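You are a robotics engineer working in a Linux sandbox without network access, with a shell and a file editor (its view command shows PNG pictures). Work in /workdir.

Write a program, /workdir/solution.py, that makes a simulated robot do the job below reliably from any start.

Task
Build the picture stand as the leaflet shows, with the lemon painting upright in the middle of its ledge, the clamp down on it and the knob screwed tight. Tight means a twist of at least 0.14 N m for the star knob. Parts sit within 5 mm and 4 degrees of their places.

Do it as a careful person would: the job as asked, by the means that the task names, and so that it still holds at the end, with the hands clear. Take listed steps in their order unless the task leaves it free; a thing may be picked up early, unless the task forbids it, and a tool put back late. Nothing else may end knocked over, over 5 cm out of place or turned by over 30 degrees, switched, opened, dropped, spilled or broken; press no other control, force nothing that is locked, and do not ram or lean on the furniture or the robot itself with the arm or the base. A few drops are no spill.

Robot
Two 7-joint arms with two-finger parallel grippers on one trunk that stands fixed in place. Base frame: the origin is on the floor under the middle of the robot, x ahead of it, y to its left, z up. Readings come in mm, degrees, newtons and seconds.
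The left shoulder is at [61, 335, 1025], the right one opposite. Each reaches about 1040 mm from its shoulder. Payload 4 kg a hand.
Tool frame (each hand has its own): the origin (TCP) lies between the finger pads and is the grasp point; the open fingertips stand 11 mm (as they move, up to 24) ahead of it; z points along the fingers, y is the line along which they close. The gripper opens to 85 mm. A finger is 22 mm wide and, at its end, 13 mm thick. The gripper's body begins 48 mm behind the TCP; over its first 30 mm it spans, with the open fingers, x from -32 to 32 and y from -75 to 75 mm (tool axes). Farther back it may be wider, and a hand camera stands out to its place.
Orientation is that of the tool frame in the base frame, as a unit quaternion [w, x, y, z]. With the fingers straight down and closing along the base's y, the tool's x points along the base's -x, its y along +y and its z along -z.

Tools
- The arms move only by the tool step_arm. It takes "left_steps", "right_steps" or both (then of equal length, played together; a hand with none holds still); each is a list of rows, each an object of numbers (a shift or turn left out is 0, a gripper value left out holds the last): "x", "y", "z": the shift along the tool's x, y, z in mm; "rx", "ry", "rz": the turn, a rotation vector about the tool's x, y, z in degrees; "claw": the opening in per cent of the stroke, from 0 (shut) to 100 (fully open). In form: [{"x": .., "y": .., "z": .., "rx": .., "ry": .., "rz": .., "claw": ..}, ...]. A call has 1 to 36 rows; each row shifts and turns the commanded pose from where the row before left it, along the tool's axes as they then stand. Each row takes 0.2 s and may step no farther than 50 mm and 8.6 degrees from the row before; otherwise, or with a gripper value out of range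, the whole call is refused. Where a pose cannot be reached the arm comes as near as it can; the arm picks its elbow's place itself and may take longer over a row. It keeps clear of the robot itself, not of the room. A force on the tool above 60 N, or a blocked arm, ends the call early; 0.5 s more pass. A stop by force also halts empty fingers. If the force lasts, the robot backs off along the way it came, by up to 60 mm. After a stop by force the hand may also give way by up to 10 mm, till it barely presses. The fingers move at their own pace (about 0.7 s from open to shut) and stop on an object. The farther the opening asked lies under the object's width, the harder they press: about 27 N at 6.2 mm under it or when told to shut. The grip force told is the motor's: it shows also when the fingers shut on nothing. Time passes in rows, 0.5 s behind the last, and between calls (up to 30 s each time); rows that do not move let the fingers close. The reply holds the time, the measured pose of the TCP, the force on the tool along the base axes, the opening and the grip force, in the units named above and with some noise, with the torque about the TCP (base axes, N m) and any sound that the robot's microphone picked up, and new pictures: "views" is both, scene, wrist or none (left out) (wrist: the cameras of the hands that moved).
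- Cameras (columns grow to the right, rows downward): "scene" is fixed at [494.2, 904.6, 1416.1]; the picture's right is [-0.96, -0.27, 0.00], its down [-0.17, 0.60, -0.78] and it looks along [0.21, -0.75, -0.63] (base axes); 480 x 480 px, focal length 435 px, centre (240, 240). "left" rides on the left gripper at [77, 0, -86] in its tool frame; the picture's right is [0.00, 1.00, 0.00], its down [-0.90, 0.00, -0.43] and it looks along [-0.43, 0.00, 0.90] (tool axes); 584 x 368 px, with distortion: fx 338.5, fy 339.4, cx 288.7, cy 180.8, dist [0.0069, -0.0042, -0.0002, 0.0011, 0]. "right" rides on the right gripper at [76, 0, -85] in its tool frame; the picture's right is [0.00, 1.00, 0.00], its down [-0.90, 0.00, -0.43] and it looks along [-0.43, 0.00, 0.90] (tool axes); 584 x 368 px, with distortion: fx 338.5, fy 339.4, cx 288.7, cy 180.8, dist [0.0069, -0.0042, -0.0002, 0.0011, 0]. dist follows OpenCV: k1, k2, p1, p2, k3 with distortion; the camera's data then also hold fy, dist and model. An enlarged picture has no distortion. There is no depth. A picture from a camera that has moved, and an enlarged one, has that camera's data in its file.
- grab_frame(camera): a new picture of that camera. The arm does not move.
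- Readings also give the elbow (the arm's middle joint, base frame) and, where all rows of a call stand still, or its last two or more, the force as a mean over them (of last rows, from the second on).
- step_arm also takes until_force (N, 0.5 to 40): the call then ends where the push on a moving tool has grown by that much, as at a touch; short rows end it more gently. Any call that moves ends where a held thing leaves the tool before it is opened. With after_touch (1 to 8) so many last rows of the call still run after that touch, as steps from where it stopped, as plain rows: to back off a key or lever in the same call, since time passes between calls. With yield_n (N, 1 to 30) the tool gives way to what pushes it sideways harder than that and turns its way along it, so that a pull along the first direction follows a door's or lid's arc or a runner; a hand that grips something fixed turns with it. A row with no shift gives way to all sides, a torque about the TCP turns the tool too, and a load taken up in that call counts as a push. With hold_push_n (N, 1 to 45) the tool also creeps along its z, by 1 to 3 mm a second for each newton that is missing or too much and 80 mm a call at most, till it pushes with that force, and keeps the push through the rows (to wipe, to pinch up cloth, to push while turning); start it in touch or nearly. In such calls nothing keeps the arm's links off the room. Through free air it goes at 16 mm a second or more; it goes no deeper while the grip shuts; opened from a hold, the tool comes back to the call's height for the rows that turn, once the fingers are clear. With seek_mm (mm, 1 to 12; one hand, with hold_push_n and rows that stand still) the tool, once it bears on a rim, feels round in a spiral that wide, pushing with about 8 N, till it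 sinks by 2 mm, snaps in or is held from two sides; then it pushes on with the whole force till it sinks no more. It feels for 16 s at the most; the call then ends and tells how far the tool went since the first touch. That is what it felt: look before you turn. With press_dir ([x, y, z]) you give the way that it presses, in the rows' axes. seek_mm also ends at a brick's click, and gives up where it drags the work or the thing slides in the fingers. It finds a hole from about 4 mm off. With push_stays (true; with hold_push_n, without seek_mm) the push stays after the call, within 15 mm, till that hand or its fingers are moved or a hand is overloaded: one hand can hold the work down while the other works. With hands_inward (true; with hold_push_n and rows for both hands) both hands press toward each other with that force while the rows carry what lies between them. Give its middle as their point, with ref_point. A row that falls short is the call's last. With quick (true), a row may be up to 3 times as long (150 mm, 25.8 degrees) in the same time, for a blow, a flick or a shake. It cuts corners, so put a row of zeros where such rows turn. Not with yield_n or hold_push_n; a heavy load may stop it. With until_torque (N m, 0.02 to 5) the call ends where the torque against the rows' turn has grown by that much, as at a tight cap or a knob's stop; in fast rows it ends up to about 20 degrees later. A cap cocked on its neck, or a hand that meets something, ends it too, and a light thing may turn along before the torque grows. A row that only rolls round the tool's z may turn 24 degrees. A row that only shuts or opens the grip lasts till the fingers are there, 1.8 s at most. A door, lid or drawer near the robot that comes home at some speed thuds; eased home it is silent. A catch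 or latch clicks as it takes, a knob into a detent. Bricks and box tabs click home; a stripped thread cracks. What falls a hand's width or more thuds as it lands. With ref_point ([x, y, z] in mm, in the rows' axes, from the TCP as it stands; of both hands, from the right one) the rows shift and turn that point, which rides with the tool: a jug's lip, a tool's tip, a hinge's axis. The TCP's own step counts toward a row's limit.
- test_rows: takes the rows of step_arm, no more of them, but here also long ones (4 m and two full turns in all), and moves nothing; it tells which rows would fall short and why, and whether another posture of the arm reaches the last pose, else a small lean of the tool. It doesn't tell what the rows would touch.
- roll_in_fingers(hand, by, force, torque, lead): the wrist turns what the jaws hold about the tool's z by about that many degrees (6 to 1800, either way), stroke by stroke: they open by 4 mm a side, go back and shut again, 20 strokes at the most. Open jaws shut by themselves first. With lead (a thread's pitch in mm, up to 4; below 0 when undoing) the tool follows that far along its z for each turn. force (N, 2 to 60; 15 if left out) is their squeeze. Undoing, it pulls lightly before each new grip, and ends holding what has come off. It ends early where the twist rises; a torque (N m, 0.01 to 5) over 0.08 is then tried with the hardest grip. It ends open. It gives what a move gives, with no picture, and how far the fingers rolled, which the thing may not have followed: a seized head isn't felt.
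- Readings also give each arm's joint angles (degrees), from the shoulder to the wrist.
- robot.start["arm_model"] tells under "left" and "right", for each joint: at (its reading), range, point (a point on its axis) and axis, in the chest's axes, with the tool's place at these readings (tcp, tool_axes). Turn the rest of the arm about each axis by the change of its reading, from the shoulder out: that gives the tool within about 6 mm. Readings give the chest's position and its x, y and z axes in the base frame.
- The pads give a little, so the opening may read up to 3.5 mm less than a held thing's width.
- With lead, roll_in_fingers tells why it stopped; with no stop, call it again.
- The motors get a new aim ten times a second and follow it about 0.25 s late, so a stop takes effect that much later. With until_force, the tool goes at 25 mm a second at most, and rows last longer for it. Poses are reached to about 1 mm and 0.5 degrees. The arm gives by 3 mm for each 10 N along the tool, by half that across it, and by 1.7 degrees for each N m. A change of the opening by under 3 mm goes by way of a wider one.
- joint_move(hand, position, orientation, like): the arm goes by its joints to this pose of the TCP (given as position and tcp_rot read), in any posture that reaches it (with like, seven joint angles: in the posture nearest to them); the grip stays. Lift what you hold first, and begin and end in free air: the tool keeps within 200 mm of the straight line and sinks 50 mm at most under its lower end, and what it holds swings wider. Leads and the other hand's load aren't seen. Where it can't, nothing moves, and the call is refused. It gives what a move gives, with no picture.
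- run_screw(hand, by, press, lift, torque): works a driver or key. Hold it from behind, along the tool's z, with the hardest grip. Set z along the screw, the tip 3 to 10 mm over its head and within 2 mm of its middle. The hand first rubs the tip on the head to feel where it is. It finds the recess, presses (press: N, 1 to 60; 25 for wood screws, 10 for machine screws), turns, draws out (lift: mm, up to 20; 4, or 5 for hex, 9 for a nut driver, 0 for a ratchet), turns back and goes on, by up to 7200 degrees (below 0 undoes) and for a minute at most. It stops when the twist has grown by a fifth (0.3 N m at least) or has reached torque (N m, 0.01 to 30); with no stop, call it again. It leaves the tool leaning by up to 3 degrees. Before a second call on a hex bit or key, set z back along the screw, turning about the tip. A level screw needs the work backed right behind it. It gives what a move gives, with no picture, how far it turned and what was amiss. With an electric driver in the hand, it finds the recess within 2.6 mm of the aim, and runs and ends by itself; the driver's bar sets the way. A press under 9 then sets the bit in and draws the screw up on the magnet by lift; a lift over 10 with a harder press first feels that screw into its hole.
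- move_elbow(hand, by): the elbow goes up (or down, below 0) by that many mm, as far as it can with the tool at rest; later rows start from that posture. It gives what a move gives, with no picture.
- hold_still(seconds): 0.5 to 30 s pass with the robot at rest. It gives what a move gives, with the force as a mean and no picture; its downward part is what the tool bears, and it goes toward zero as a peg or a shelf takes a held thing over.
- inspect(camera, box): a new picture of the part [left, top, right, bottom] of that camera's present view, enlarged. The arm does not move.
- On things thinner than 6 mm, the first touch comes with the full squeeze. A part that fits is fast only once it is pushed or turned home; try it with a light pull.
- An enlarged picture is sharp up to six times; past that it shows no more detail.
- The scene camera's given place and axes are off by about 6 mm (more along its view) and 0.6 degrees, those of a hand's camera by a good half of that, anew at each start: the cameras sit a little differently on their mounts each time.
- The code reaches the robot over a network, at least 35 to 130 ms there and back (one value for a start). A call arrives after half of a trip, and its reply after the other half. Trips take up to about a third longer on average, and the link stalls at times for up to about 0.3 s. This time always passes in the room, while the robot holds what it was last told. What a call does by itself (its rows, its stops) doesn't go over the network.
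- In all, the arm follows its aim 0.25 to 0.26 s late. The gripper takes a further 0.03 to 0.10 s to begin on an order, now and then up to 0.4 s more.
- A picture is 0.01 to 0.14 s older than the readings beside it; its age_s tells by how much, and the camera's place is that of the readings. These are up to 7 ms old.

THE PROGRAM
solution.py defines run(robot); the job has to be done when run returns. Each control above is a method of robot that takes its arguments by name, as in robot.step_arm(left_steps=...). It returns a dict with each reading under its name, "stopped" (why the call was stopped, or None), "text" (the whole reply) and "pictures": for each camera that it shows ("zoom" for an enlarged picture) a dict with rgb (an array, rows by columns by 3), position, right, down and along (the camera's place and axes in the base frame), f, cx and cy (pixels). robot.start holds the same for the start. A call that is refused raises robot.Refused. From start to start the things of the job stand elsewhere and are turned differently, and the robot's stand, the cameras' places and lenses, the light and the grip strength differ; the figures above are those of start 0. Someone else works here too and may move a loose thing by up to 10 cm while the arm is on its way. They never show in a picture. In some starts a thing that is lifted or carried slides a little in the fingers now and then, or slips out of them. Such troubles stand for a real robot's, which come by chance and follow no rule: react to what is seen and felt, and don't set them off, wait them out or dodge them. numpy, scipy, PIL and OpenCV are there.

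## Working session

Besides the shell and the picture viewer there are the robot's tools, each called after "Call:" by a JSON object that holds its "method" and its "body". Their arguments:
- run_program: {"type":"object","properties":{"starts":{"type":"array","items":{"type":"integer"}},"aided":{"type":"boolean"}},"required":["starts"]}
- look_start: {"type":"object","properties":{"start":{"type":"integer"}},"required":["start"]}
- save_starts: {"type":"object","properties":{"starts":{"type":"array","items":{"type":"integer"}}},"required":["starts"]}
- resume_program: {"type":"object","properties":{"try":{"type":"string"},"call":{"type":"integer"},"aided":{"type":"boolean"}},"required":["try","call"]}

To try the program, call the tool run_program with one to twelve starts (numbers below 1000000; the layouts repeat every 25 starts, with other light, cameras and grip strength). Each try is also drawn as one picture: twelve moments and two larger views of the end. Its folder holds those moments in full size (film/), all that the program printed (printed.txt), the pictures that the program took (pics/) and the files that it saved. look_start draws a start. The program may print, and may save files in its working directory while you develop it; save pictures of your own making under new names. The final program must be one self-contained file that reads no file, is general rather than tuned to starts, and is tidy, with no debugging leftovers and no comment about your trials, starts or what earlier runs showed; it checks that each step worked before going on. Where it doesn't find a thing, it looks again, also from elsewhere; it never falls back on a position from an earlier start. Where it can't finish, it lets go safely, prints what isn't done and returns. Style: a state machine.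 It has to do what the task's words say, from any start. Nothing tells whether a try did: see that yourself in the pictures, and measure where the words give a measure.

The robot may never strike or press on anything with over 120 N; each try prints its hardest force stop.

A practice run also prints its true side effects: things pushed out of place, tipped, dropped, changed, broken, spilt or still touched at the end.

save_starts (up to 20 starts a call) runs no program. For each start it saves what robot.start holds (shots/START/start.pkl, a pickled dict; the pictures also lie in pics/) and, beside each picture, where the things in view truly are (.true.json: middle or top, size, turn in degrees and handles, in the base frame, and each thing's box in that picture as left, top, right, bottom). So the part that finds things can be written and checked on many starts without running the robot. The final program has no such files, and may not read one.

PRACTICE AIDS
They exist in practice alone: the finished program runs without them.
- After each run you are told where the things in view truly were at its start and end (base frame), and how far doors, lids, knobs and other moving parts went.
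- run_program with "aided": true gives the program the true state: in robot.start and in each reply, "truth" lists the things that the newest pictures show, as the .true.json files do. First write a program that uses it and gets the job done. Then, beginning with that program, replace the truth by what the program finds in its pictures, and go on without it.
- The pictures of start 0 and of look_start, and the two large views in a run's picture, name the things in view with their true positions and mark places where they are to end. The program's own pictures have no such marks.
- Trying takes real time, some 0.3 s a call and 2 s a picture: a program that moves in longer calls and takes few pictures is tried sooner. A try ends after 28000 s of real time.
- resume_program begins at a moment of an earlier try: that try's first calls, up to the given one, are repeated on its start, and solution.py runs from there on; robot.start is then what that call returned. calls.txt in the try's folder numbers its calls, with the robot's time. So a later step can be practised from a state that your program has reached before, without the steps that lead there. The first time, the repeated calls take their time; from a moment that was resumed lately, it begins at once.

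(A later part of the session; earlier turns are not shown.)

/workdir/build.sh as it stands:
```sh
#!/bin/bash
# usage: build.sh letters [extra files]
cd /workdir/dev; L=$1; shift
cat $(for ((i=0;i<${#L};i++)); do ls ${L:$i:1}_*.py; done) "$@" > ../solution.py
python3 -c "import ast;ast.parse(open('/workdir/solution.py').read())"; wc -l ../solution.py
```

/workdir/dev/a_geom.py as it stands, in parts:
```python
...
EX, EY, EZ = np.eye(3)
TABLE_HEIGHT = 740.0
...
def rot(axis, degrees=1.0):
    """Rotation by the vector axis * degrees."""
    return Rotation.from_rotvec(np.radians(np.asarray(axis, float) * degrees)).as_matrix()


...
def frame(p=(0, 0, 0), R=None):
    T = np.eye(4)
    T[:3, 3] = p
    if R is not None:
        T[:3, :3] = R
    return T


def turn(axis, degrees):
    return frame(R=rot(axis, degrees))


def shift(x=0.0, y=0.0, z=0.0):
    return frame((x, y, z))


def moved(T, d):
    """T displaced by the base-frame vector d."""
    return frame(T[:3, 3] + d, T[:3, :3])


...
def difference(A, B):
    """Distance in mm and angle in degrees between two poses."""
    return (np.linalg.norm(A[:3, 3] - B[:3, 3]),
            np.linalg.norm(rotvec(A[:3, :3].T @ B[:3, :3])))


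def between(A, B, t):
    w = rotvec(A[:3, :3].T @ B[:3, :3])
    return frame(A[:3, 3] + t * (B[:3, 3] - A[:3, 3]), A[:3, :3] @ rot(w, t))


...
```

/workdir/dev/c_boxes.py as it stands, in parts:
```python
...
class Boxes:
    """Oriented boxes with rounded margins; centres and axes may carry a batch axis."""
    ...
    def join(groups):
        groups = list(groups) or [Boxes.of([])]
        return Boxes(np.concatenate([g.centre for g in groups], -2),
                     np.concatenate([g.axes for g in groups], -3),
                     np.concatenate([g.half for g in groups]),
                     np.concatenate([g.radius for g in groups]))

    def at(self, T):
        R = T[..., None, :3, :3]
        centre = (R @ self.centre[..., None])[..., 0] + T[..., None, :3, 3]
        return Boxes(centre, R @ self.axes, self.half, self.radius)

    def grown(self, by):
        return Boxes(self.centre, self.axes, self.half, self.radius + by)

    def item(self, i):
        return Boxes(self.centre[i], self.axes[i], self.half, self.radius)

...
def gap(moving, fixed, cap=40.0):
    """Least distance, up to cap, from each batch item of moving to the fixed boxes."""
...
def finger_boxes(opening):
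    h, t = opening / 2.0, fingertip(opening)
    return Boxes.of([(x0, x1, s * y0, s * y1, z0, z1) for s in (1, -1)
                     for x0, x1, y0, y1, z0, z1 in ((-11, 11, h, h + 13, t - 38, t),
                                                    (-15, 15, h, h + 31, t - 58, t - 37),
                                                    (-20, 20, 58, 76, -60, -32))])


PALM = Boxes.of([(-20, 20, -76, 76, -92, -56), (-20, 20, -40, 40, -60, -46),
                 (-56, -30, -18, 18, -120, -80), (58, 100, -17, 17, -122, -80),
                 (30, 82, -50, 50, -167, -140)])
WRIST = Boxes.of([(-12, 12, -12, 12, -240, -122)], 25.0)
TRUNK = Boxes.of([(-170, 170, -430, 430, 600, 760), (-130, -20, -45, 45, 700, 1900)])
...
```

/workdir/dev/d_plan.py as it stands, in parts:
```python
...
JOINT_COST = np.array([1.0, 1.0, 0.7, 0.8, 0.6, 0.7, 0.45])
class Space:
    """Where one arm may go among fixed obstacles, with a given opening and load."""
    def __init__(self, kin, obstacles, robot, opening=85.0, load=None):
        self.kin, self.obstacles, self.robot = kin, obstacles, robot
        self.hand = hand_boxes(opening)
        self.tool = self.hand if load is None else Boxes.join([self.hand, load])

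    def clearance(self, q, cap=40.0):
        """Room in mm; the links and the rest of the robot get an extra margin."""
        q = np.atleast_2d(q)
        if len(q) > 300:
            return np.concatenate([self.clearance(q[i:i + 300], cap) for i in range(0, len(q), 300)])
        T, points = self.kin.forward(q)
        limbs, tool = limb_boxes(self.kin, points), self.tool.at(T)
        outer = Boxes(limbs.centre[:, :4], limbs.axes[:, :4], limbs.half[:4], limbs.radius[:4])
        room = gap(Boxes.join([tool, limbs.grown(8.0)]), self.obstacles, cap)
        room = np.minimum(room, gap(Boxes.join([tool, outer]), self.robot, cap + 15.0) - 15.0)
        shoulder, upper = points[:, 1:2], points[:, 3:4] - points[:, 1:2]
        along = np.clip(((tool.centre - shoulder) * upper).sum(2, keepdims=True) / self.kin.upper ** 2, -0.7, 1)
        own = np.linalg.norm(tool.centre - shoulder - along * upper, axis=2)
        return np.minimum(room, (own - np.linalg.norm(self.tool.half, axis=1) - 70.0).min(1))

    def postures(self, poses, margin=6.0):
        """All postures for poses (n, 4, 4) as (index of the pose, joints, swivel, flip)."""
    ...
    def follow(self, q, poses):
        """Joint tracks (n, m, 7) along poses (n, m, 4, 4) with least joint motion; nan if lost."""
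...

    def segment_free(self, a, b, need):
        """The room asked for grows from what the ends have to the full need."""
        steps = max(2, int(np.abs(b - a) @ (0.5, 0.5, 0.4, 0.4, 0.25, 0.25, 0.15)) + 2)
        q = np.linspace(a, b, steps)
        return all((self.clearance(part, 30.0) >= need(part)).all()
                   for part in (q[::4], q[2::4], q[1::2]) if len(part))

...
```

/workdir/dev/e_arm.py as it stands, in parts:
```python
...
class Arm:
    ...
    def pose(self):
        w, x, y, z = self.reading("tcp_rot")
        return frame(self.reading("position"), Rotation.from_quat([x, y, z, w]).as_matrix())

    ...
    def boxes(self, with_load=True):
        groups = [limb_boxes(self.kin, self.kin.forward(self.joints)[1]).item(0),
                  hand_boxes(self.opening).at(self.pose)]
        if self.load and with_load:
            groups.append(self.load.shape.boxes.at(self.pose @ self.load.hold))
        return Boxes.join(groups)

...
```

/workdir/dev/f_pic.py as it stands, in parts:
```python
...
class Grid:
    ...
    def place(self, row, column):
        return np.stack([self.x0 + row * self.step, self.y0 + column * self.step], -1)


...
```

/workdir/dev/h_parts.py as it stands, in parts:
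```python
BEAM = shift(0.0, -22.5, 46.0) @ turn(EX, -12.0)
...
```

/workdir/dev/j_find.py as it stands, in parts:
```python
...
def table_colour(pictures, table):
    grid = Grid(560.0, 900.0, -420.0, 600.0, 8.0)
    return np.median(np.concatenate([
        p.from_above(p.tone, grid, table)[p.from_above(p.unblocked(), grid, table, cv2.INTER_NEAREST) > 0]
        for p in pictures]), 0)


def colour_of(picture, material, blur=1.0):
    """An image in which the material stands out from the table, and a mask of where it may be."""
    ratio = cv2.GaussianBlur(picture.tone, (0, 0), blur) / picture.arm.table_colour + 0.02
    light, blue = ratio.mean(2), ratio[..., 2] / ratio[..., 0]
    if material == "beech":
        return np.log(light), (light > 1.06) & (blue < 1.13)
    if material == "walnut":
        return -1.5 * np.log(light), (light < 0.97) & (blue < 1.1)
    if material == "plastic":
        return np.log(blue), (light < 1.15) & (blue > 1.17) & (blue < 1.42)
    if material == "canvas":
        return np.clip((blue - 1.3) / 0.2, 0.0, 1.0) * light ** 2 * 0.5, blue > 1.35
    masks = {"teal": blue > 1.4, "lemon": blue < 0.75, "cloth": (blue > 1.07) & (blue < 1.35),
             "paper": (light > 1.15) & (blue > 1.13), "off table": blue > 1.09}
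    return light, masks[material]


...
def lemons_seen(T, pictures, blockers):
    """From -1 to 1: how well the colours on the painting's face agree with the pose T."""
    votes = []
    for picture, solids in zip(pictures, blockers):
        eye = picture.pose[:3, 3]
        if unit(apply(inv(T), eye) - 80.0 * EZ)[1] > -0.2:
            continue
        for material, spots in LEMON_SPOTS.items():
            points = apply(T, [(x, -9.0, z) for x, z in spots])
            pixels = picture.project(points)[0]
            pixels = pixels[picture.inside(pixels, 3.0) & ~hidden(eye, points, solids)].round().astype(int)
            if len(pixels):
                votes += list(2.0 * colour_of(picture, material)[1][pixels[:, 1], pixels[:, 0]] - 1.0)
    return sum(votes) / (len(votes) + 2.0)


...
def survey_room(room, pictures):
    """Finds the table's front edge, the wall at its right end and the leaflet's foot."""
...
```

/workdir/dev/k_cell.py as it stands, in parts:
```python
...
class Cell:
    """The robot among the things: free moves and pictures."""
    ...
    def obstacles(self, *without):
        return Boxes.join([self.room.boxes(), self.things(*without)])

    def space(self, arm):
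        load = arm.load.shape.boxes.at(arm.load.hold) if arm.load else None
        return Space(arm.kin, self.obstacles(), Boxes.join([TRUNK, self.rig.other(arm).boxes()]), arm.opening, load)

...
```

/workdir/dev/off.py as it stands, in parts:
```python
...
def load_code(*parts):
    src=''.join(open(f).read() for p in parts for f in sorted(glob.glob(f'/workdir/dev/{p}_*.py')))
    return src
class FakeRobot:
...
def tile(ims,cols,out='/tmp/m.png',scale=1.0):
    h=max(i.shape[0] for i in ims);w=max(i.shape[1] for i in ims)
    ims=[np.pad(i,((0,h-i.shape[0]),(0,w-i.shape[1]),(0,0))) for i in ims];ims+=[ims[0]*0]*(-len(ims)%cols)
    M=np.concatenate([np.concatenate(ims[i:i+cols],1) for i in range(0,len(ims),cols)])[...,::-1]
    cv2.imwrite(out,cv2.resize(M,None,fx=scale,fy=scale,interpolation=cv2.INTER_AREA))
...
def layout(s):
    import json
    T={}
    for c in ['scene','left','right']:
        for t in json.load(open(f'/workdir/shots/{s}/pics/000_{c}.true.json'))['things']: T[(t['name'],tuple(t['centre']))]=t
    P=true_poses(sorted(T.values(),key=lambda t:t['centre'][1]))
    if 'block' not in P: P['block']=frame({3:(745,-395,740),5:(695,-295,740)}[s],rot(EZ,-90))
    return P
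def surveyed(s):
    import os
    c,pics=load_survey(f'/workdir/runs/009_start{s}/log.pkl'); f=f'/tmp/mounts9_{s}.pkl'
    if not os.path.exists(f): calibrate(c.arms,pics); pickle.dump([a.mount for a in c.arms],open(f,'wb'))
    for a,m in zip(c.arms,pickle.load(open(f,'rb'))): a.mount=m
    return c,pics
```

View /tmp/m.png

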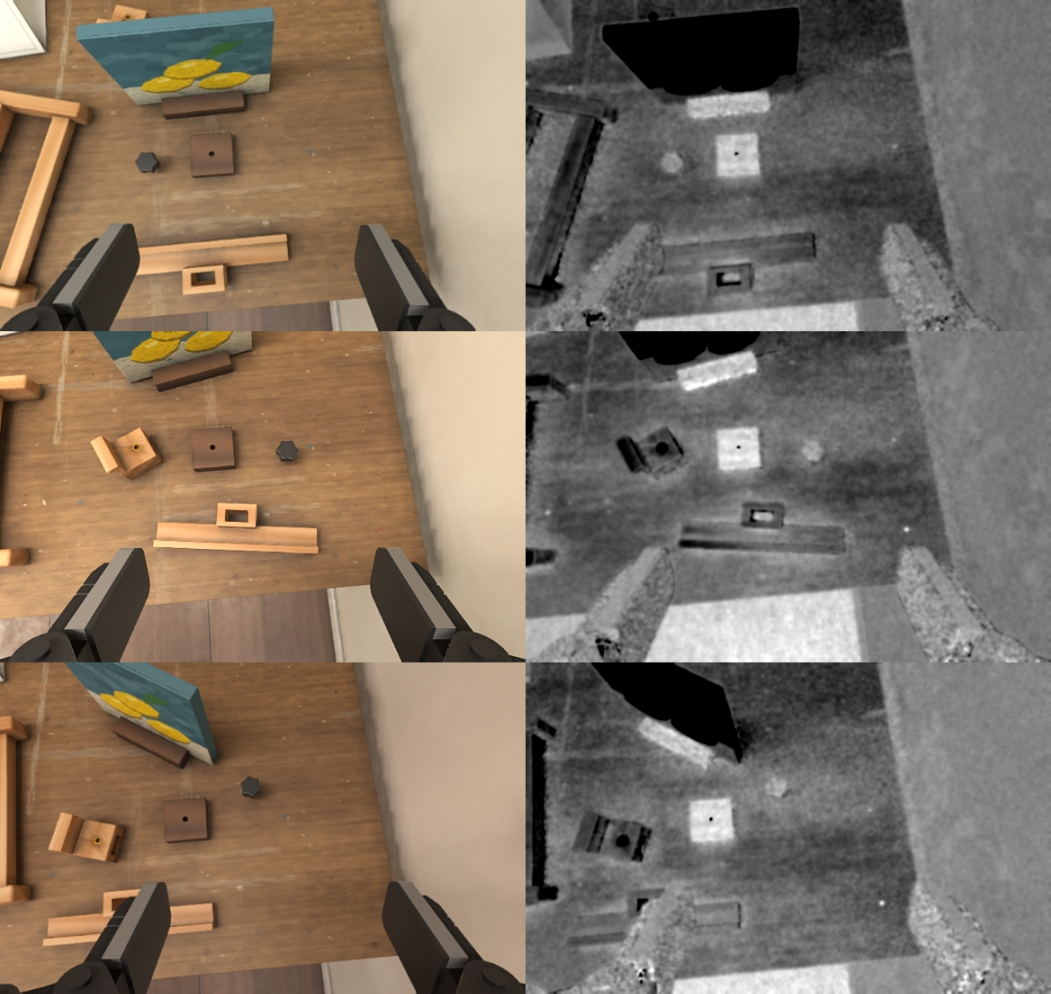

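```bash
cd /workdir; python3 - <<'E'
s=open('/workdir/dev/j_find.py').read()
s=s.replace('''        return -1.5 * np.log(light), (light < 0.97) & (blue < 1.1)
''','''        purple = np.log(ratio[..., 0] * ratio[..., 2] / ratio[..., 1] ** 2)
        return 6.0 * np.clip(purple, 0.0, 0.06), (purple > 0.025) & (blue < 1.11)
''')
open('/workdir/dev/j_find.py','w').write(s)
E
cat > dev/l_grasp.py <<'E'
# ----------------------------------------------------------- grasp planning

HOVER = 70.0
LIFT = 70.0
SLACK = 14.0


def raised(T, height):
    T = T.copy()
    T[..., 2, 3] += height
    return T


def stations(*poses, spacing=35.0):
    """Poses along straight lines through the given ones."""
    out = [poses[0]]
    for a, b in zip(poses, poses[1:]):
        n = int(np.ceil(difference(a, b)[0] / spacing + 1e-6))
        out += [between(a, b, (k + 1) / n) for k in range(n)]
    return out


def taking(pose, grasps):
    """Tool paths that come along the fingers to a part and lift it."""
    tool = pose @ grasps
    return np.stack([tool @ shift(z=-HOVER), tool @ shift(z=-HOVER / 2), tool,
                     raised(tool, LIFT / 2), raised(tool, LIFT)], 1)


def putting(way, grasps):
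    """Tool paths that carry a part along its way and draw back along the fingers."""
    tool = way[-1] @ grasps
    return np.stack([T @ grasps for T in way] + [tool @ shift(z=-25.0), tool @ shift(z=-60.0)], 1)


class Choices:
    """Tool paths for the grasps of one grip, at any of several places of the part."""

    def __init__(self, space, grip, make, places, place_costs, grasps, opening):
        self.space, self.place_count = space, len(places)
        self.paths = np.concatenate([make(place, grip.poses[grasps]) for place in places])
        self.grasp = np.tile(grasps, len(places))
        self.place = np.repeat(np.arange(len(places)), len(grasps))
        self.cost = np.asarray(place_costs, float)[self.place]
        kin, wrist = space.kin, self.paths[..., :3, 3] - space.kin.hand * self.paths[..., :3, 2]
        stretch = np.linalg.norm(wrist - kin.shoulder, axis=2) / (kin.upper + kin.fore)
        self.cost += 250.0 * np.maximum(stretch.max(1) - 0.92, 0.0) + 150.0 * np.maximum(0.5 - stretch.min(1), 0.0)
        self.keep((stretch.max(1) < 0.988) & (stretch.min(1) > 0.38))
        hand = Boxes.join([finger_boxes(opening), finger_boxes(grip.width), PALM.grown(2.0), WRIST.grown(2.0)])
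        room = np.full(len(self.cost), 8.0)
        for k in np.roll(np.arange(self.paths.shape[1]), 3):
            T = self.paths[:, k]
            extent = np.abs(T[:, 2, :3]) @ hand.half.T + hand.radius
            above = (T[:, 2, :3] @ hand.centre.T - extent).min(1) + T[:, 2, 3] - TABLE_HEIGHT
            self.keep(above > 1.8)
            room = np.minimum(room[above > 1.8], gap(hand.at(self.paths[:, k]), space.above_table, 8.0))
            self.keep(room > 2.0)
            room = room[room > 2.0]
        self.cost += 4.0 * (8.0 - room)

    def keep(self, which):
        self.paths, self.grasp, self.place, self.cost = (v[which] for v in (self.paths, self.grasp, self.place, self.cost))

    def least_costs(self, count):
        least = np.full(count, np.inf)
        np.minimum.at(least, self.grasp, self.cost)
        return least

    def tracks(self, grasps, near):
        """For each grasp that the arm can follow: (cost, place, joint track)."""
        rows = [np.flatnonzero(self.grasp == g) for g in grasps]
        rows = np.array([r for group in rows for r in group[np.argsort(self.cost[group])[:3]]], int)
        best = {}
        for i, cost, track in self.space.tracks(self.paths[rows], near):
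            grasp, cost = self.grasp[rows[i]], cost + self.cost[rows[i]]
            if cost < best.get(grasp, (np.inf,))[0]:
                best[grasp] = cost, self.place[rows[i]], track
        return best


class Plan:
    """How an arm takes a part and where it puts it."""

    def __init__(self, cost, arm, grip, grasp, opening, pick, take_track, way, put_track):
        self.cost, self.arm, self.width, self.grasp, self.opening = cost, arm, grip.width, grasp, opening
        self.pick, self.take_track, self.way, self.put_track = pick, take_track, way, put_track


def plan_move(arm, space, part, picks, ways, way_costs=None, slack=SLACK, bias=None, limit=np.inf):
    """The cheapest way to take the part at one of the picks and carry it along one of the ways."""
    best = None
    for grip in part.grips:
        costs = grip.cost if bias is None else grip.cost + bias(grip)
        grasps, opening = np.flatnonzero(costs < limit), min(85.0, grip.width + slack)
        take = Choices(space, grip, taking, picks, 8.0 * np.arange(len(picks)), grasps, opening)
        lower = costs + take.least_costs(len(costs))
        put = Choices(space, grip, putting, ways, np.zeros(len(ways)) if way_costs is None else way_costs,
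                      np.flatnonzero(lower < limit), min(85.0, grip.width + SLACK))
        lower += put.least_costs(len(costs))
        order = np.argsort(lower)[:400]
        for first in range(0, len(order), 16):
            batch = order[first:first + 16]
            batch = batch[lower[batch] + 6.0 < limit]
            if not len(batch):
                break
            puts = put.tracks(batch, None)
            for g, (cost, pick, take_track) in take.tracks(list(puts), arm.joints).items():
                cost += costs[g] + puts[g][0]
                if cost < limit:
                    limit = cost
                    best = Plan(cost, arm, grip, grip.poses[g], opening, picks[pick], take_track,
                                ways[puts[g][1]], puts[g][2])
    return best


def way_in(part, beam, twin=np.eye(4)):
    """The poses through which a part goes from free air to its seat."""
    seat = beam @ part.seat
    if part.name == "painting":
        return stations(seat @ shift(0, -30, 40), seat @ shift(0, 0, 14), seat)
    return [T @ twin for T in stations(seat @ shift(z=part.entry + 32.0), seat)]


def way_down(pose):
    return stations(raised(pose, LIFT - 1.0), pose)


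E
python3 - <<'E'
s=open('/workdir/dev/d_plan.py').read()
s=s.replace('''        self.tool = self.hand if load is None else Boxes.join([self.hand, load])
''','''        self.tool = self.hand if load is None else Boxes.join([self.hand, load])
        self.above_table = obstacles.some(obstacles.centre[:, 2] > TABLE_HEIGHT)
''')
s=s.replace('''    def clearance(self, q, cap=40.0):
        """Room in mm; the links and the rest of the robot get an extra margin."""
        q = np.atleast_2d(q)
        if len(q) > 300:
            return np.concatenate([self.clearance(q[i:i + 300], cap) for i in range(0, len(q), 300)])''','''    def clearance(self, q, cap=40.0, with_tool=True):
        """Room in mm; the links and the rest of the robot get an extra margin."""
        q = np.atleast_2d(q)
        if len(q) > 300:
            return np.concatenate([self.clearance(q[i:i + 300], cap, with_tool) for i in range(0, len(q), 300)])''')
s=s.replace('''        room = gap(Boxes.join([tool, limbs.grown(8.0)]), self.obstacles, cap)
''','''        room = gap(Boxes.join([tool] * with_tool + [limbs.grown(8.0)]), self.obstacles, cap)
''')
s=s.replace('''    def segment_free(''','''    def tracks(self, paths, near=None):
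        """For each tool path (n, m, 4, 4) that the arm can follow: (its index, a cost, the joint track)."""
        if not len(paths):
            return []
        index, q, swivel, _ = self.postures(paths[:, 0], 8.0)
        if not len(q):
            return []
        track = np.concatenate([q[:, None], self.follow(q, paths[index, 1:])], 1)
        margin = self.kin.margin(track).min(1)
        cost = np.maximum(25.0 - margin, 0.0) + 0.12 * np.abs(swivel)
        cost += 0.3 * np.maximum(20.0 - np.abs(track[..., 5]).min(1), 0.0)
        cost += 0.1 * np.abs(np.diff(track, axis=1)).max(2).sum(1)
        if near is not None:
            cost += 0.03 * np.linalg.norm((q - near) * JOINT_COST, axis=1)
        found = []
        for i in np.unique(index[margin > 6.0]):
            rows = np.flatnonzero((index == i) & (margin > 6.0))
            for row in rows[np.argsort(cost[rows])][:8]:
                room = self.clearance(track[row, ::2], 30.0, False).min()
                if room > 8.0 and self.clearance(q[row], 10.0)[0] > 6.0:
                    found.append((i, cost[row] + 0.5 * (30.0 - room), track[row]))
                    if room > 25.0:
                        break
        return found

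    def segment_free(''')
open('/workdir/dev/d_plan.py','w').write(s)
s=open('/workdir/dev/c_boxes.py').read()
s=s.replace('''    def item(self, i):''','''    def some(self, which):
        return Boxes(self.centre[which], self.axes[which], self.half[which], self.radius[which])

    def item(self, i):''')
open('/workdir/dev/c_boxes.py','w').write(s)
E
cat >> dev/off.py <<'E'
def known(s):
    import os
    c=Cell(FakeRobot(pickle.load(open(f'/workdir/shots/{s}/start.pkl','rb')))); f=f'/tmp/room9_{s}.pkl'
    if not os.path.exists(f):
        d,pics=surveyed(s)
        for a in d.arms: a.table_colour=table_colour([p for p in pics if p.arm is a],740)
        survey_room(d.room,pics); pickle.dump(vars(d.room),open(f,'wb'))
    vars(c.room).update(pickle.load(open(f,'rb'))); c.room.clutter=0
    for n,T in layout(s).items(): c.parts[n].pose=T
    c.parts['block'].pose=frame((c.room.front+209,c.room.wall+280,740)); c.parts['knob'].pose=c.parts['knob'].pose@turn(EZ,30)
    return c
E
cat > /tmp/t7.py <<'E'
exec(open('/workdir/dev/off.py').read()); exec(load_code(*'abcdefghijkl'))
np.set_printoptions(precision=0,suppress=True,linewidth=190)
yaw=float(sys.argv[1]); bx=float(sys.argv[2])
for s in map(int,sys.argv[3:]):
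    c=known(s); P=c.parts
    P['base'].pose=frame((max(bx,c.room.front+107),P['mast'].pose[1,3]-185,740),rot(EZ,yaw)); beam=P['base'].pose@BEAM
    print('==',s,P['base'].pose[:2,3])
    for n in ['mast','right post','left post','ledge','rail','painting','clamp','knob']:
        p=P[n]; t=time.time(); out=[]
        for a in c.arms:
            sp=Space(a.kin,c.obstacles(p),TRUNK)
            pl=plan_move(a,sp,p,[p.pose],[way_in(p,beam,w) for w in p.twins])
            out.append('-' if pl is None else f'{pl.cost:.0f} w{pl.width:.0f} at{pl.grasp[:3,3]} z{pl.grasp[:3,2]*10} x{pl.grasp[:3,0]*10}')
        print(f'  {n:10s}',' | '.join(out),round(time.time()-t,1))
        p.pose=beam@p.seat
E
python3 /tmp/t7.py -90 630 0 3
```

```text
== 0 [630.  52.]
  mast       50 w28 at[  0. -22. 100.] z[ 0. 10.  0.] x[ 0.  0. 10.] | - 0.2
  right post 15 w20 at[  0. -19.  85.] z[ 0. 10.  0.] x[ 0.  0. 10.] | - 0.2
  left post  48 w20 at[  0. -20.  95.] z[ 0. 10.  3.] x[ 0. -3. 10.] | - 0.5
  ledge      16 w52 at[  0. -12.  36.] z[ 0.  7. -7.] x[ 0. -7. -7.] | 60 w52 at[ 0. -3. 33.] z[ 0.  7. -7.] x[ 0. -7. -7.] 0.6
  rail       56 w28 at[-48.   0.  27.] z[ 7.  0. -7.] x[7. 0. 7.] | - 0.2
  painting   - | - 0.2
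  clamp      - | 10 w50 at[  0. -17.  31.] z[ 0. 10.  3.] x[ 0. -3. 10.] 0.2
  knob       - | - 0.0
== 3 [641. -88.]
  mast       16 w28 at[  0. -18. 100.] z[ 0. 10.  0.] x[ 0.  0. 10.] | 38 w28 at[  0. -22.  94.] z[ 0. 10.  3.] x[  0.   3. -10.] 0.3
  right post 15 w20 at[  0. -19.  85.] z[ 0. 10.  0.] x[ 0.  0. 10.] | - 0.2
  left post  15 w20 at[  0. -19.  85.] z[ 0. 10.  0.] x[ 0.  0. 10.] | - 0.2
  ledge      - | - 0.1
  rail       - | - 0.1
  painting   - | - 0.0
  clamp      - | 45 w50 at[  0. -13.  27.] z[ 0. 10.  0.] x[ 0.  0. 10.] 0.3
  knob       - | 41 w27 at[  8. -13.  51.] z[-4.  6. -7.] x[-4.  6.  7.] 0.2
```

```bash
cd /workdir; cat > /tmp/t8.py <<'E'
exec(open('/workdir/dev/off.py').read()); exec(load_code(*'abcdefghijkl'))
np.set_printoptions(precision=0,suppress=True,linewidth=190)
c=known(0); P=c.parts
nom={'mast':(0,650,330,-90),'right post':(0,620,330,-90),'left post':(0,620,330,-90),'ledge':(1,600,-270,-90),'rail':(0,680,450,0),'painting':(1,760,-230,-90),'clamp':(1,680,-250,-90),'knob':(1,650,-250,0)}
print('  x    y  yaw ',*[f'{n[:6]:>9s}' for n in nom])
for bx in eval(sys.argv[1]):
  for by in (-90,20,120):
    c.room.wall=by-600
    for yaw in (-105,-90,-75,-60,-45,-20):
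        for p in P.values(): p.pose=None
        P['base'].pose=frame((bx,by,740),rot(EZ,yaw)); beam=P['base'].pose@BEAM; out=[]
        for n,(h,x,y,w) in nom.items():
            p=P[n]; o=[]
            for a in c.arms:
                sp=Space(a.kin,c.obstacles(p),TRUNK)
                side=1 if a.name=='left' else -1
                pose=frame((x,side*(abs(y)+20) if a.name=='left' else by-300,740),rot(EZ,w))@p.rests[0]
                sp2=Space(a.kin,Boxes.join([c.room.boxes()]),TRUNK)
                bias=(lambda g: 1e3*(g.poses[:,2,2]>-.99)) if n=='knob' else None
                if a.name=='left': pose=moved(pose,(0,max(0,by+330-pose[1,3]),0))
                pl=plan_move(a,sp,p,[pose],[way_in(p,beam,w) for w in p.twins],bias=bias,limit=200)
                o.append('  -' if pl is None else f'{pl.cost:3.0f}')
            out.append(' '+'|'.join(o)+' ')
            p.pose=beam@p.seat
        print(f'{bx:4d} {by:4d} {yaw:4d} ',*out,flush=True)
E
(python3 /tmp/t8.py "(600,)" > /tmp/o1 & python3 /tmp/t8.py "(650,700)" >/tmp/o2; wait); cat /tmp/o1 /tmp/o2
```

```text
  x    y  yaw       mast    right     left p     ledge      rail    painti     clamp      knob
 600  -90 -105    17| 16    16| 42    34| 15    51| 48     -| 30     -|  -     7|  7    31| 23 
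 600  -90  -90    15| 45    15| 71    16| 16    50| 53    57| 49     -|  -     7| 32    23|  - 
 600  -90  -75    15|  -    15|  -    15| 50    62| 55    29|  -     -|  -     6|  -    23|  - 
 600  -90  -60    15| 73     -| 43    15|  -     -| 55    26|  -     -|  -     6|  -    24|  - 
 600  -90  -45     -| 50     -| 22    20| 61     -| 53    26| 58     -|  -     -| 37     -|  - 
 600  -90  -20    36| 16     -| 15    19| 23     -| 48    26| 28     -|  -     -|  7     -| 23 
 600   20 -105    52| 15    27| 16    60| 15    58| 47     -| 32     -|  -    35|  7     -| 23 
 600   20  -90    22| 16    15| 38    50| 15    54| 47    40| 52     -|  -    10|  7    35| 23 
 600   20  -75    15| 40    15| 51    18| 16    51| 52    29|  -     -|  -     6| 23    23| 55 
 600   20  -60    15| 59    15| 47    15| 43    51| 54    26|  -     -|  -     6| 37    23|  - 
 600   20  -45    17| 48    46| 24    17| 53    57| 53    26|  -     -|  -     8| 31    26|  - 
 600   20  -20    39| 16     -| 15    21| 23     -| 47    26| 42     -|  -     -|  7     -| 23 
 600  120 -105     -| 15    61| 16     -| 16    46| 66     -| 27     -|  -     -|  6     -| 23 
 600  120  -90    56| 16    24| 16     -| 15    45| 42    43| 66     -|  -    41|  7     -| 23 
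 600  120  -75    20| 16    15| 27    51| 16    40| 35    29|  -     -|  -    10|  7    30| 24 
 600  120  -60    15| 29    15| 33    18| 16    39| 38    26|  -     -|  -     6| 11    23| 46 
 600  120  -45    15| 33    16| 21    15| 33    38| 39    26|  -     -|  -     6| 14    24| 50 
 600  120  -20    40| 16     -| 16    20| 22    50| 36    26|  -     -|  -    22|  7     -| 23 
  x    y  yaw       mast    right     left p     ledge      rail    painti     clamp      knob
 650  -90 -105    16| 15    16| 25    24| 15    57| 48     -| 39     -|  -     7|  7    23| 23 
 650  -90  -90    15| 34    15| 49    16| 16    69| 52     -|  -     -|  -     7| 19    23| 48 
 650  -90  -75    15| 59    15| 51    15| 35     -| 55    41|  -     -|  -     6| 38    23|  - 
 650  -90  -60    15| 57     -| 31    15| 54     -| 55    29|  -     -|  -     6| 37    23|  - 
 650  -90  -45     -| 33     -| 16    19| 43     -| 52    26|  -     -|  -     -| 18     -| 47 
 650  -90  -20     -| 15     -| 15    20| 16     -| 47    26| 31     -|  -     -|  6     -| 23 
 650   20 -105    39| 15    19| 16    44| 15    57| 52     -| 42     -|  -    21|  6    56| 23 
 650   20  -90    16| 16    15| 23    33| 16    53| 47     -|  -     -|  -     7|  7    26| 23 
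 650   20  -75    15| 28    15| 36    16| 16    52| 51    31|  -     -|  -     6| 11    23| 44 
 650   20  -60    15| 40    15| 32    15| 31    58| 54    26|  -     -|  -     6| 21    23| 58 
 650   20  -45    17| 30     -| 16    16| 35    95| 52    26|  -     -|  -     8| 13    26| 46 
 650   20  -20     -| 15     -| 15    23| 16     -| 49    26| 62     -|  -     -|  7     -| 23 
 650  120 -105    64| 15    42| 16    50| 24    46|  -     -| 45     -|  -    43|  6     -| 23 
 650  120  -90    42| 16    16| 16    54| 16    44|  -     -|  -     -|  -    27|  7    57| 23 
 650  120  -75    15| 16    15| 18    33| 16    39| 55    31|  -     -|  -     7|  7    24| 24 
 650  120  -60    15| 18    15| 21    16| 16    38| 50    26|  -     -|  -     6|  7    23| 34 
 650  120  -45    15| 18    15| 16    15| 22    38| 49    26|  -     -|  -     6|  7    23| 34 
 650  120  -20    58| 16     -| 16    21| 16    76| 66    26|  -     -|  -    39|  7     -| 23 
 700  -90 -105    16| 15    16| 19    16| 15     -| 48     -| 81     -|  -     7|  7    23| 23 
 700  -90  -90    15| 21    15| 32    16| 16     -| 51     -|  -     -|  -     7|  7    23| 36 
 700  -90  -75    15| 39    21| 38    15| 24     -| 54    86|  -     -|  -     6| 21    23| 57 
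 700  -90  -60    20| 37     -| 19    15| 37     -| 53    33|  -     -|  -    14| 18    27| 54 
 700  -90  -45     -| 16     -| 16    23| 28     -| 49    29|  -     -|  -     -|  7     -| 28 
 700  -90  -20     -| 15     -| 15    36| 15     -| 55    26| 38     -|  -     -|  6     -| 23 
 700   20 -105    25| 15    16| 16    30| 15    56|  -     -| 84     -|  -     8|  7    42| 23 
 700   20  -90    16| 16    15| 17    24| 16    56| 64     -|  -     -|  -     7|  7    23| 23 
 700   20  -75    15| 17    15| 24    15| 16    68| 58    70|  -     -|  -     6|  7    23| 32 
 700   20  -60    15| 24    20| 18    15| 19     -| 57    29|  -     -|  -     6|  7    23| 41 
 700   20  -45    23| 16     -| 16    15| 24     -| 58    26|  -     -|  -    11|  7    33| 28 
 700   20  -20     -| 15     -| 15    43| 16     -| 82    26|  -     -|  -     -|  7     -| 23 
 700  120 -105    44| 15    28| 16    39| 46    45|  -     -| 97     -|  -    25|  7     -| 23 
 700  120  -90    29| 16    16| 16    38| 16    43|  -     -|  -     -|  -    12|  7    44| 23 
 700  120  -75    15| 16    15| 16    23| 16    39|  -    74|  -     -|  -     7|  7    23| 24 
 700  120  -60    15| 16    15| 16    15| 16    41|  -    29|  -     -|  -     6|  7    23| 23 
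 700  120  -45    15| 16    24| 16    15| 16    60|  -    26|  -     -|  -     6|  7    23| 23 
 700  120  -20     -| 16     -| 16    22| 16     -|  -    26|  -     -|  -     -|  7     -| 23 
```

```bash
cd /workdir; ls; ls dev; wc -l dev/*.py; cat dev/build.sh; cat dev/a_geom.py dev/b_kin.py dev/c_boxes.py
```

```text
build.sh
dev
mont.py
pics
runs
shots
solution.py
start0
tab.py
a_geom.py
b_kin.py
c_boxes.py
cal7.pkl
d_plan.py
e_arm.py
f_pic.py
g_shape.py
h_parts.py
i_fit.py
j_find.py
k_cell.py
l_grasp.py
lib0.py
off.py
t_collect.py
t_survey.py
   83 dev/a_geom.py
   97 dev/b_kin.py
  124 dev/c_boxes.py
  164 dev/d_plan.py
  135 dev/e_arm.py
  150 dev/f_pic.py
   91 dev/g_shape.py
  222 dev/h_parts.py
  133 dev/i_fit.py
  202 dev/j_find.py
  139 dev/k_cell.py
  127 dev/l_grasp.py
   41 dev/lib0.py
   57 dev/off.py
   69 dev/t_collect.py
   15 dev/t_survey.py
 1849 total
import itertools

import cv2
import numpy as np
from scipy import ndimage
from scipy.spatial import ConvexHull
from scipy.spatial.transform import Rotation

HANDS = ("left", "right")
EX, EY, EZ = np.eye(3)
TABLE_HEIGHT = 740.0


# ---------------------------------------------------------------- geometry

def unit(v):
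    v = np.asarray(v, float)
    return v / (np.linalg.norm(v, axis=-1, keepdims=True) + 1e-12)


def rot(axis, degrees=1.0):
    """Rotation by the vector axis * degrees."""
    return Rotation.from_rotvec(np.radians(np.asarray(axis, float) * degrees)).as_matrix()


def rotvec(R):
    return np.degrees(Rotation.from_matrix(R).as_rotvec())


def frame(p=(0, 0, 0), R=None):
    T = np.eye(4)
    T[:3, 3] = p
    if R is not None:
        T[:3, :3] = R
    return T


def turn(axis, degrees):
    return frame(R=rot(axis, degrees))


def shift(x=0.0, y=0.0, z=0.0):
    return frame((x, y, z))


def moved(T, d):
    """T displaced by the base-frame vector d."""
    return frame(T[:3, 3] + d, T[:3, :3])


def inv(T):
    return frame(-T[:3, :3].T @ T[:3, 3], T[:3, :3].T)


def apply(T, points):
    return np.asarray(points, float) @ T[:3, :3].T + T[:3, 3]


def tool_frame(p, along, closing):
    z = unit(along)
    y = unit(closing - z * (z @ closing))
    return frame(p, np.stack([np.cross(y, z), y, z], 1))


def difference(A, B):
    """Distance in mm and angle in degrees between two poses."""
    return (np.linalg.norm(A[:3, 3] - B[:3, 3]),
            np.linalg.norm(rotvec(A[:3, :3].T @ B[:3, :3])))


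def between(A, B, t):
    w = rotvec(A[:3, :3].T @ B[:3, :3])
    return frame(A[:3, 3] + t * (B[:3, 3] - A[:3, 3]), A[:3, :3] @ rot(w, t))


def heading(T):
    return np.degrees(np.arctan2(T[1, 0], T[0, 0]))


def wrap(degrees):
    return (degrees + 180.0) % 360.0 - 180.0


# -------------------------------------------------------------- kinematics

def spin(angle, about_z):
    c, s = np.cos(angle), np.sin(angle)
    R = np.zeros(angle.shape + (3, 3))
    i, j, k = (0, 1, 2) if about_z else (2, 0, 1)
    R[..., i, i] = R[..., j, j] = c
    R[..., j, i], R[..., i, j], R[..., k, k] = s, -s, 1.0
    return R


def euler_zyz(R, sign):
    b = sign * np.arccos(np.clip(R[:, 2, 2], -1, 1))
    a = np.arctan2(sign * R[:, 1, 2], sign * R[:, 0, 2])
    c = np.arctan2(sign * R[:, 2, 1], -sign * R[:, 2, 0])
    return a, b, c


class Kinematics:
    """A z-y-z-y-z-y-z arm; its spare freedom is the elbow's swivel angle."""

    def __init__(self, model, chest):
        T, points, axes = np.eye(4), [], []
        for p, a, at in zip(model["point"], model["axis"], model["at"]):
            points.append(apply(T, p))
            axes.append(T[:3, :3] @ unit(a))
            R = rot(unit(a), -at)
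            T = T @ frame(np.array(p) - R @ p, R)
        points = np.array(points + [apply(T, model["tcp"])]) + chest
        self.root, self.links = points[0], np.diff(points, axis=0)
        self.sign = np.array([np.sign(a[1] + a[2]) for a in axes])
        self.tool = np.round(T[:3, :3] @ np.array(model["tool_axes"]).T)
        self.low, self.high = np.array(model["range"], float).T
        self.shoulder = np.array([*points[0, :2], points[1, 2]])
        self.upper, self.fore, self.hand = np.diff(points[[1, 3, 5, 7], 2])

    def forward(self, q, with_axes=False):
        """Tool poses (n, 4, 4) and joint points (n, 8, 3) for joint angles (n, 7)."""
        th = np.radians(np.atleast_2d(q)) * self.sign
        R = np.eye(3)
        points, axes = [np.tile(self.root, (len(th), 1))], []
        for i in range(7):
            R = R @ spin(th[:, i], i % 2 == 0)
            axes.append(R[:, :, 2 - i % 2] * self.sign[i])
            points.append(points[-1] + R @ self.links[i])
        T = np.tile(np.eye(4), (len(th), 1, 1))
        T[:, :3, :3], T[:, :3, 3] = R @ self.tool, points[-1]
        points = np.stack(points, 1)
        return (T, points, np.stack(axes, 1)) if with_axes else (T, points)

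    def swivel_axes(self, wrist):
        u = unit(wrist - self.shoulder)
        up = unit(EZ - u * u[:, 2:])
        return u, up, np.cross(u, up)

    def swivel(self, q):
        points = self.forward(q)[1]
        _, up, side = self.swivel_axes(points[:, 5])
        e = points[:, 3] - self.shoulder
        return np.degrees(np.arctan2((e * side).sum(1), (e * up).sum(1)))

    def inverse(self, T, swivel, flip):
        """Joint angles for poses (n, 4, 4), swivels and wrist flips; nan where out of reach."""
        psi = np.radians(swivel)[:, None]
        R = T[:, :3, :3] @ self.tool.T
        aim = T[:, :3, 3].copy()
        for _ in range(3):
            wrist = aim - self.hand * R[:, :, 2]
            d = np.linalg.norm(wrist - self.shoulder, axis=1, keepdims=True)
            d = np.clip(d, 150.0, self.upper + self.fore - 0.5)
            u, up, side = self.swivel_axes(wrist)
            a = (d * d + self.upper ** 2 - self.fore ** 2) / (2 * d)
            elbow = a * u + np.sqrt(self.upper ** 2 - a * a) * (np.cos(psi) * up + np.sin(psi) * side)
            z3, z5 = unit(elbow), unit(d * u - elbow)
            y = unit(np.cross(z3, z5))
            R3 = np.stack([np.cross(y, z3), y, z3], 2)
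            bend = np.arccos(np.clip((z3 * z5).sum(1), -1, 1))
            R4 = R3 @ spin(bend, False)
            th = np.stack([*euler_zyz(R3, 1.0), bend,
                           *euler_zyz(R4.transpose(0, 2, 1) @ R, flip)], 1)
            q = np.degrees(th) * self.sign
            miss = T[:, :3, 3] - self.forward(q)[0][:, :3, 3]
            aim += miss
        q[np.linalg.norm(miss, axis=1) > 3.0] = np.nan
        return q

    def margin(self, q):
        """Degrees to the nearest joint limit; a nearly straight elbow counts as one."""
        low = self.low + np.array([0, 0, 0, 12, 0, 0, 0])
        return np.nan_to_num(np.minimum(q - low, self.high - q).min(-1), nan=-99.0)

    def jacobian(self, q):
        T, points, axes = self.forward(q, True)
        lever = np.cross(axes, T[:, None, :3, 3] - points[:, :7])
        return np.concatenate([lever, axes * 300.0], 2).transpose(0, 2, 1)


# ------------------------------------------------------------------ solids

class Boxes:
    """Oriented boxes with rounded margins; centres and axes may carry a batch axis."""

    def __init__(self, centre, axes, half, radius):
        self.centre, self.axes, self.half, self.radius = centre, axes, half, radius

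    @staticmethod
    def of(spans, radius=0.0):
        """From rows (x0, x1, y0, y1, z0, z1)."""
        s = np.array(spans, float).reshape(-1, 3, 2)
        return Boxes(s.mean(2), np.tile(np.eye(3), (len(s), 1, 1)),
                     np.abs(s[..., 1] - s[..., 0]) / 2, np.zeros(len(s)) + radius)

    @staticmethod
    def join(groups):
        groups = list(groups) or [Boxes.of([])]
        return Boxes(np.concatenate([g.centre for g in groups], -2),
                     np.concatenate([g.axes for g in groups], -3),
                     np.concatenate([g.half for g in groups]),
                     np.concatenate([g.radius for g in groups]))

    def at(self, T):
        R = T[..., None, :3, :3]
        centre = (R @ self.centre[..., None])[..., 0] + T[..., None, :3, 3]
        return Boxes(centre, R @ self.axes, self.half, self.radius)

    def grown(self, by):
        return Boxes(self.centre, self.axes, self.half, self.radius + by)

    def some(self, which):
        return Boxes(self.centre[which], self.axes[which], self.half[which], self.radius[which])

    def item(self, i):
        return Boxes(self.centre[i], self.axes[i], self.half, self.radius)

    def corners(self):
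        signs = np.array(list(itertools.product((-1, 1), repeat=3)))
        local = signs * self.half[:, None]
        return (self.centre[:, None] + local @ self.axes.transpose(0, 2, 1)).reshape(-1, 3)


def gap(moving, fixed, cap=40.0):
    """Least distance, up to cap, from each batch item of moving to the fixed boxes."""
    n = len(moving.centre)
    out = np.full(n, cap)
    if not len(fixed.half) or not n:
        return out
    to_local = fixed.axes.transpose(1, 0, 2).reshape(3, -1)
    local = (moving.centre @ to_local).reshape(n, -1, len(fixed.half), 3)
    local -= np.einsum("bi,bij->bj", fixed.centre, fixed.axes)
    outside = np.maximum(np.abs(local) - fixed.half, 0.0)
    reach = np.linalg.norm(moving.half, axis=1) + moving.radius + cap
    i, a, b = np.nonzero((outside ** 2).sum(-1) < (reach[:, None] + fixed.radius) ** 2)
    if not len(i):
        return out
    t, ha, hb = local[i, a, b], moving.half[a], fixed.half[b]
    A = moving.axes[i, a].transpose(0, 2, 1) @ fixed.axes[b]
    near = np.clip(t, -hb, hb)
    for _ in range(3):
        own = t + np.einsum("ki,kij->kj", np.clip(np.einsum("kij,kj->ki", A, near - t), -ha, ha), A)
        near = np.clip(own, -hb, hb)
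    eye = np.broadcast_to(np.eye(3), A.shape)
    crossed = np.cross(A[:, :, None], eye[:, None]).reshape(-1, 9, 3)
    axes = np.concatenate([A, eye, crossed, (own - near)[:, None]], 1)
    size = np.linalg.norm(axes, axis=2)
    apart = (np.abs(axes @ t[..., None]) - np.abs(axes) @ hb[..., None]
             - np.abs(axes @ A.transpose(0, 2, 1)) @ ha[..., None])[..., 0]
    apart = np.where(size > 1e-3, apart / np.maximum(size, 1e-3), -1e3).max(1)
    np.minimum.at(out, i, apart - moving.radius[a] - fixed.radius[b])
    return out


def hidden(eye, points, boxes, shrink=0.0):
    """Which points the boxes hide from the eye."""
    if not len(boxes.half) or not len(points):
        return np.zeros(len(points), bool)
    half = boxes.half + boxes.radius[:, None] * 0.9 - shrink
    o = np.einsum("bi,bij->bj", eye - boxes.centre, boxes.axes)
    d = ((points - eye) @ boxes.axes.transpose(1, 0, 2).reshape(3, -1)).reshape(len(points), -1, 3)
    d = 1.0 / np.where(np.abs(d) < 1e-9, 1e-9, d)
    t0, t1 = (-half - o) * d, (half - o) * d
    enter, leave = np.minimum(t0, t1).max(2), np.maximum(t0, t1).min(2)
    return ((enter < leave) & (enter > 0) & (enter < 1)).any(1)


def fingertip(opening):
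    """How far the fingertips stand ahead of the TCP."""
    return 24.0 - 57.0 * (1.0 - np.sqrt(1.0 - ((opening / 2.0 - 6.0) / 57.0) ** 2))


def finger_boxes(opening):
    h, t = opening / 2.0, fingertip(opening)
    return Boxes.of([(x0, x1, s * y0, s * y1, z0, z1) for s in (1, -1)
                     for x0, x1, y0, y1, z0, z1 in ((-11, 11, h, h + 13, t - 38, t),
                                                    (-15, 15, h, h + 31, t - 58, t - 37),
                                                    (-20, 20, 58, 76, -60, -32))])


PALM = Boxes.of([(-20, 20, -76, 76, -92, -56), (-20, 20, -40, 40, -60, -46),
                 (-56, -30, -18, 18, -120, -80), (58, 100, -17, 17, -122, -80),
                 (30, 82, -50, 50, -167, -140)])
WRIST = Boxes.of([(-12, 12, -12, 12, -240, -122)], 25.0)
TRUNK = Boxes.of([(-170, 170, -430, 430, 600, 760), (-130, -20, -45, 45, 700, 1900)])


def hand_boxes(opening):
    return Boxes.join([finger_boxes(opening), PALM, WRIST])


def limb_boxes(kin, points):
    """Capsules for forearm, elbow, wrist, wrist link, upper arm and base column."""
    ends = ((3, 5), (3, 3), (5, 5), (5, 6), (1, 3), (0, 1))
    a, b = (points[:, [e[k] for e in ends]] for k in (0, 1))
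    b[:, 3] = (a[:, 3] + b[:, 3]) / 2
    axes = np.zeros(a.shape + (3,))
    axes[..., 2] = z = unit(b - a + 1e-6 * EZ)
    axes[..., 0] = x = unit(np.cross(z, (0.36, 0.48, 0.8)))
    axes[..., 1] = np.cross(z, x)
    half = np.array([kin.fore, 0, 0, 84.0, kin.upper, 130.0])[:, None] * EZ / 2
    return Boxes((a + b) / 2, axes, half, np.array([48.0, 66.0, 58.0, 44.0, 54.0, 54.0]))

cat: dev/build.sh: No such file or directory
```

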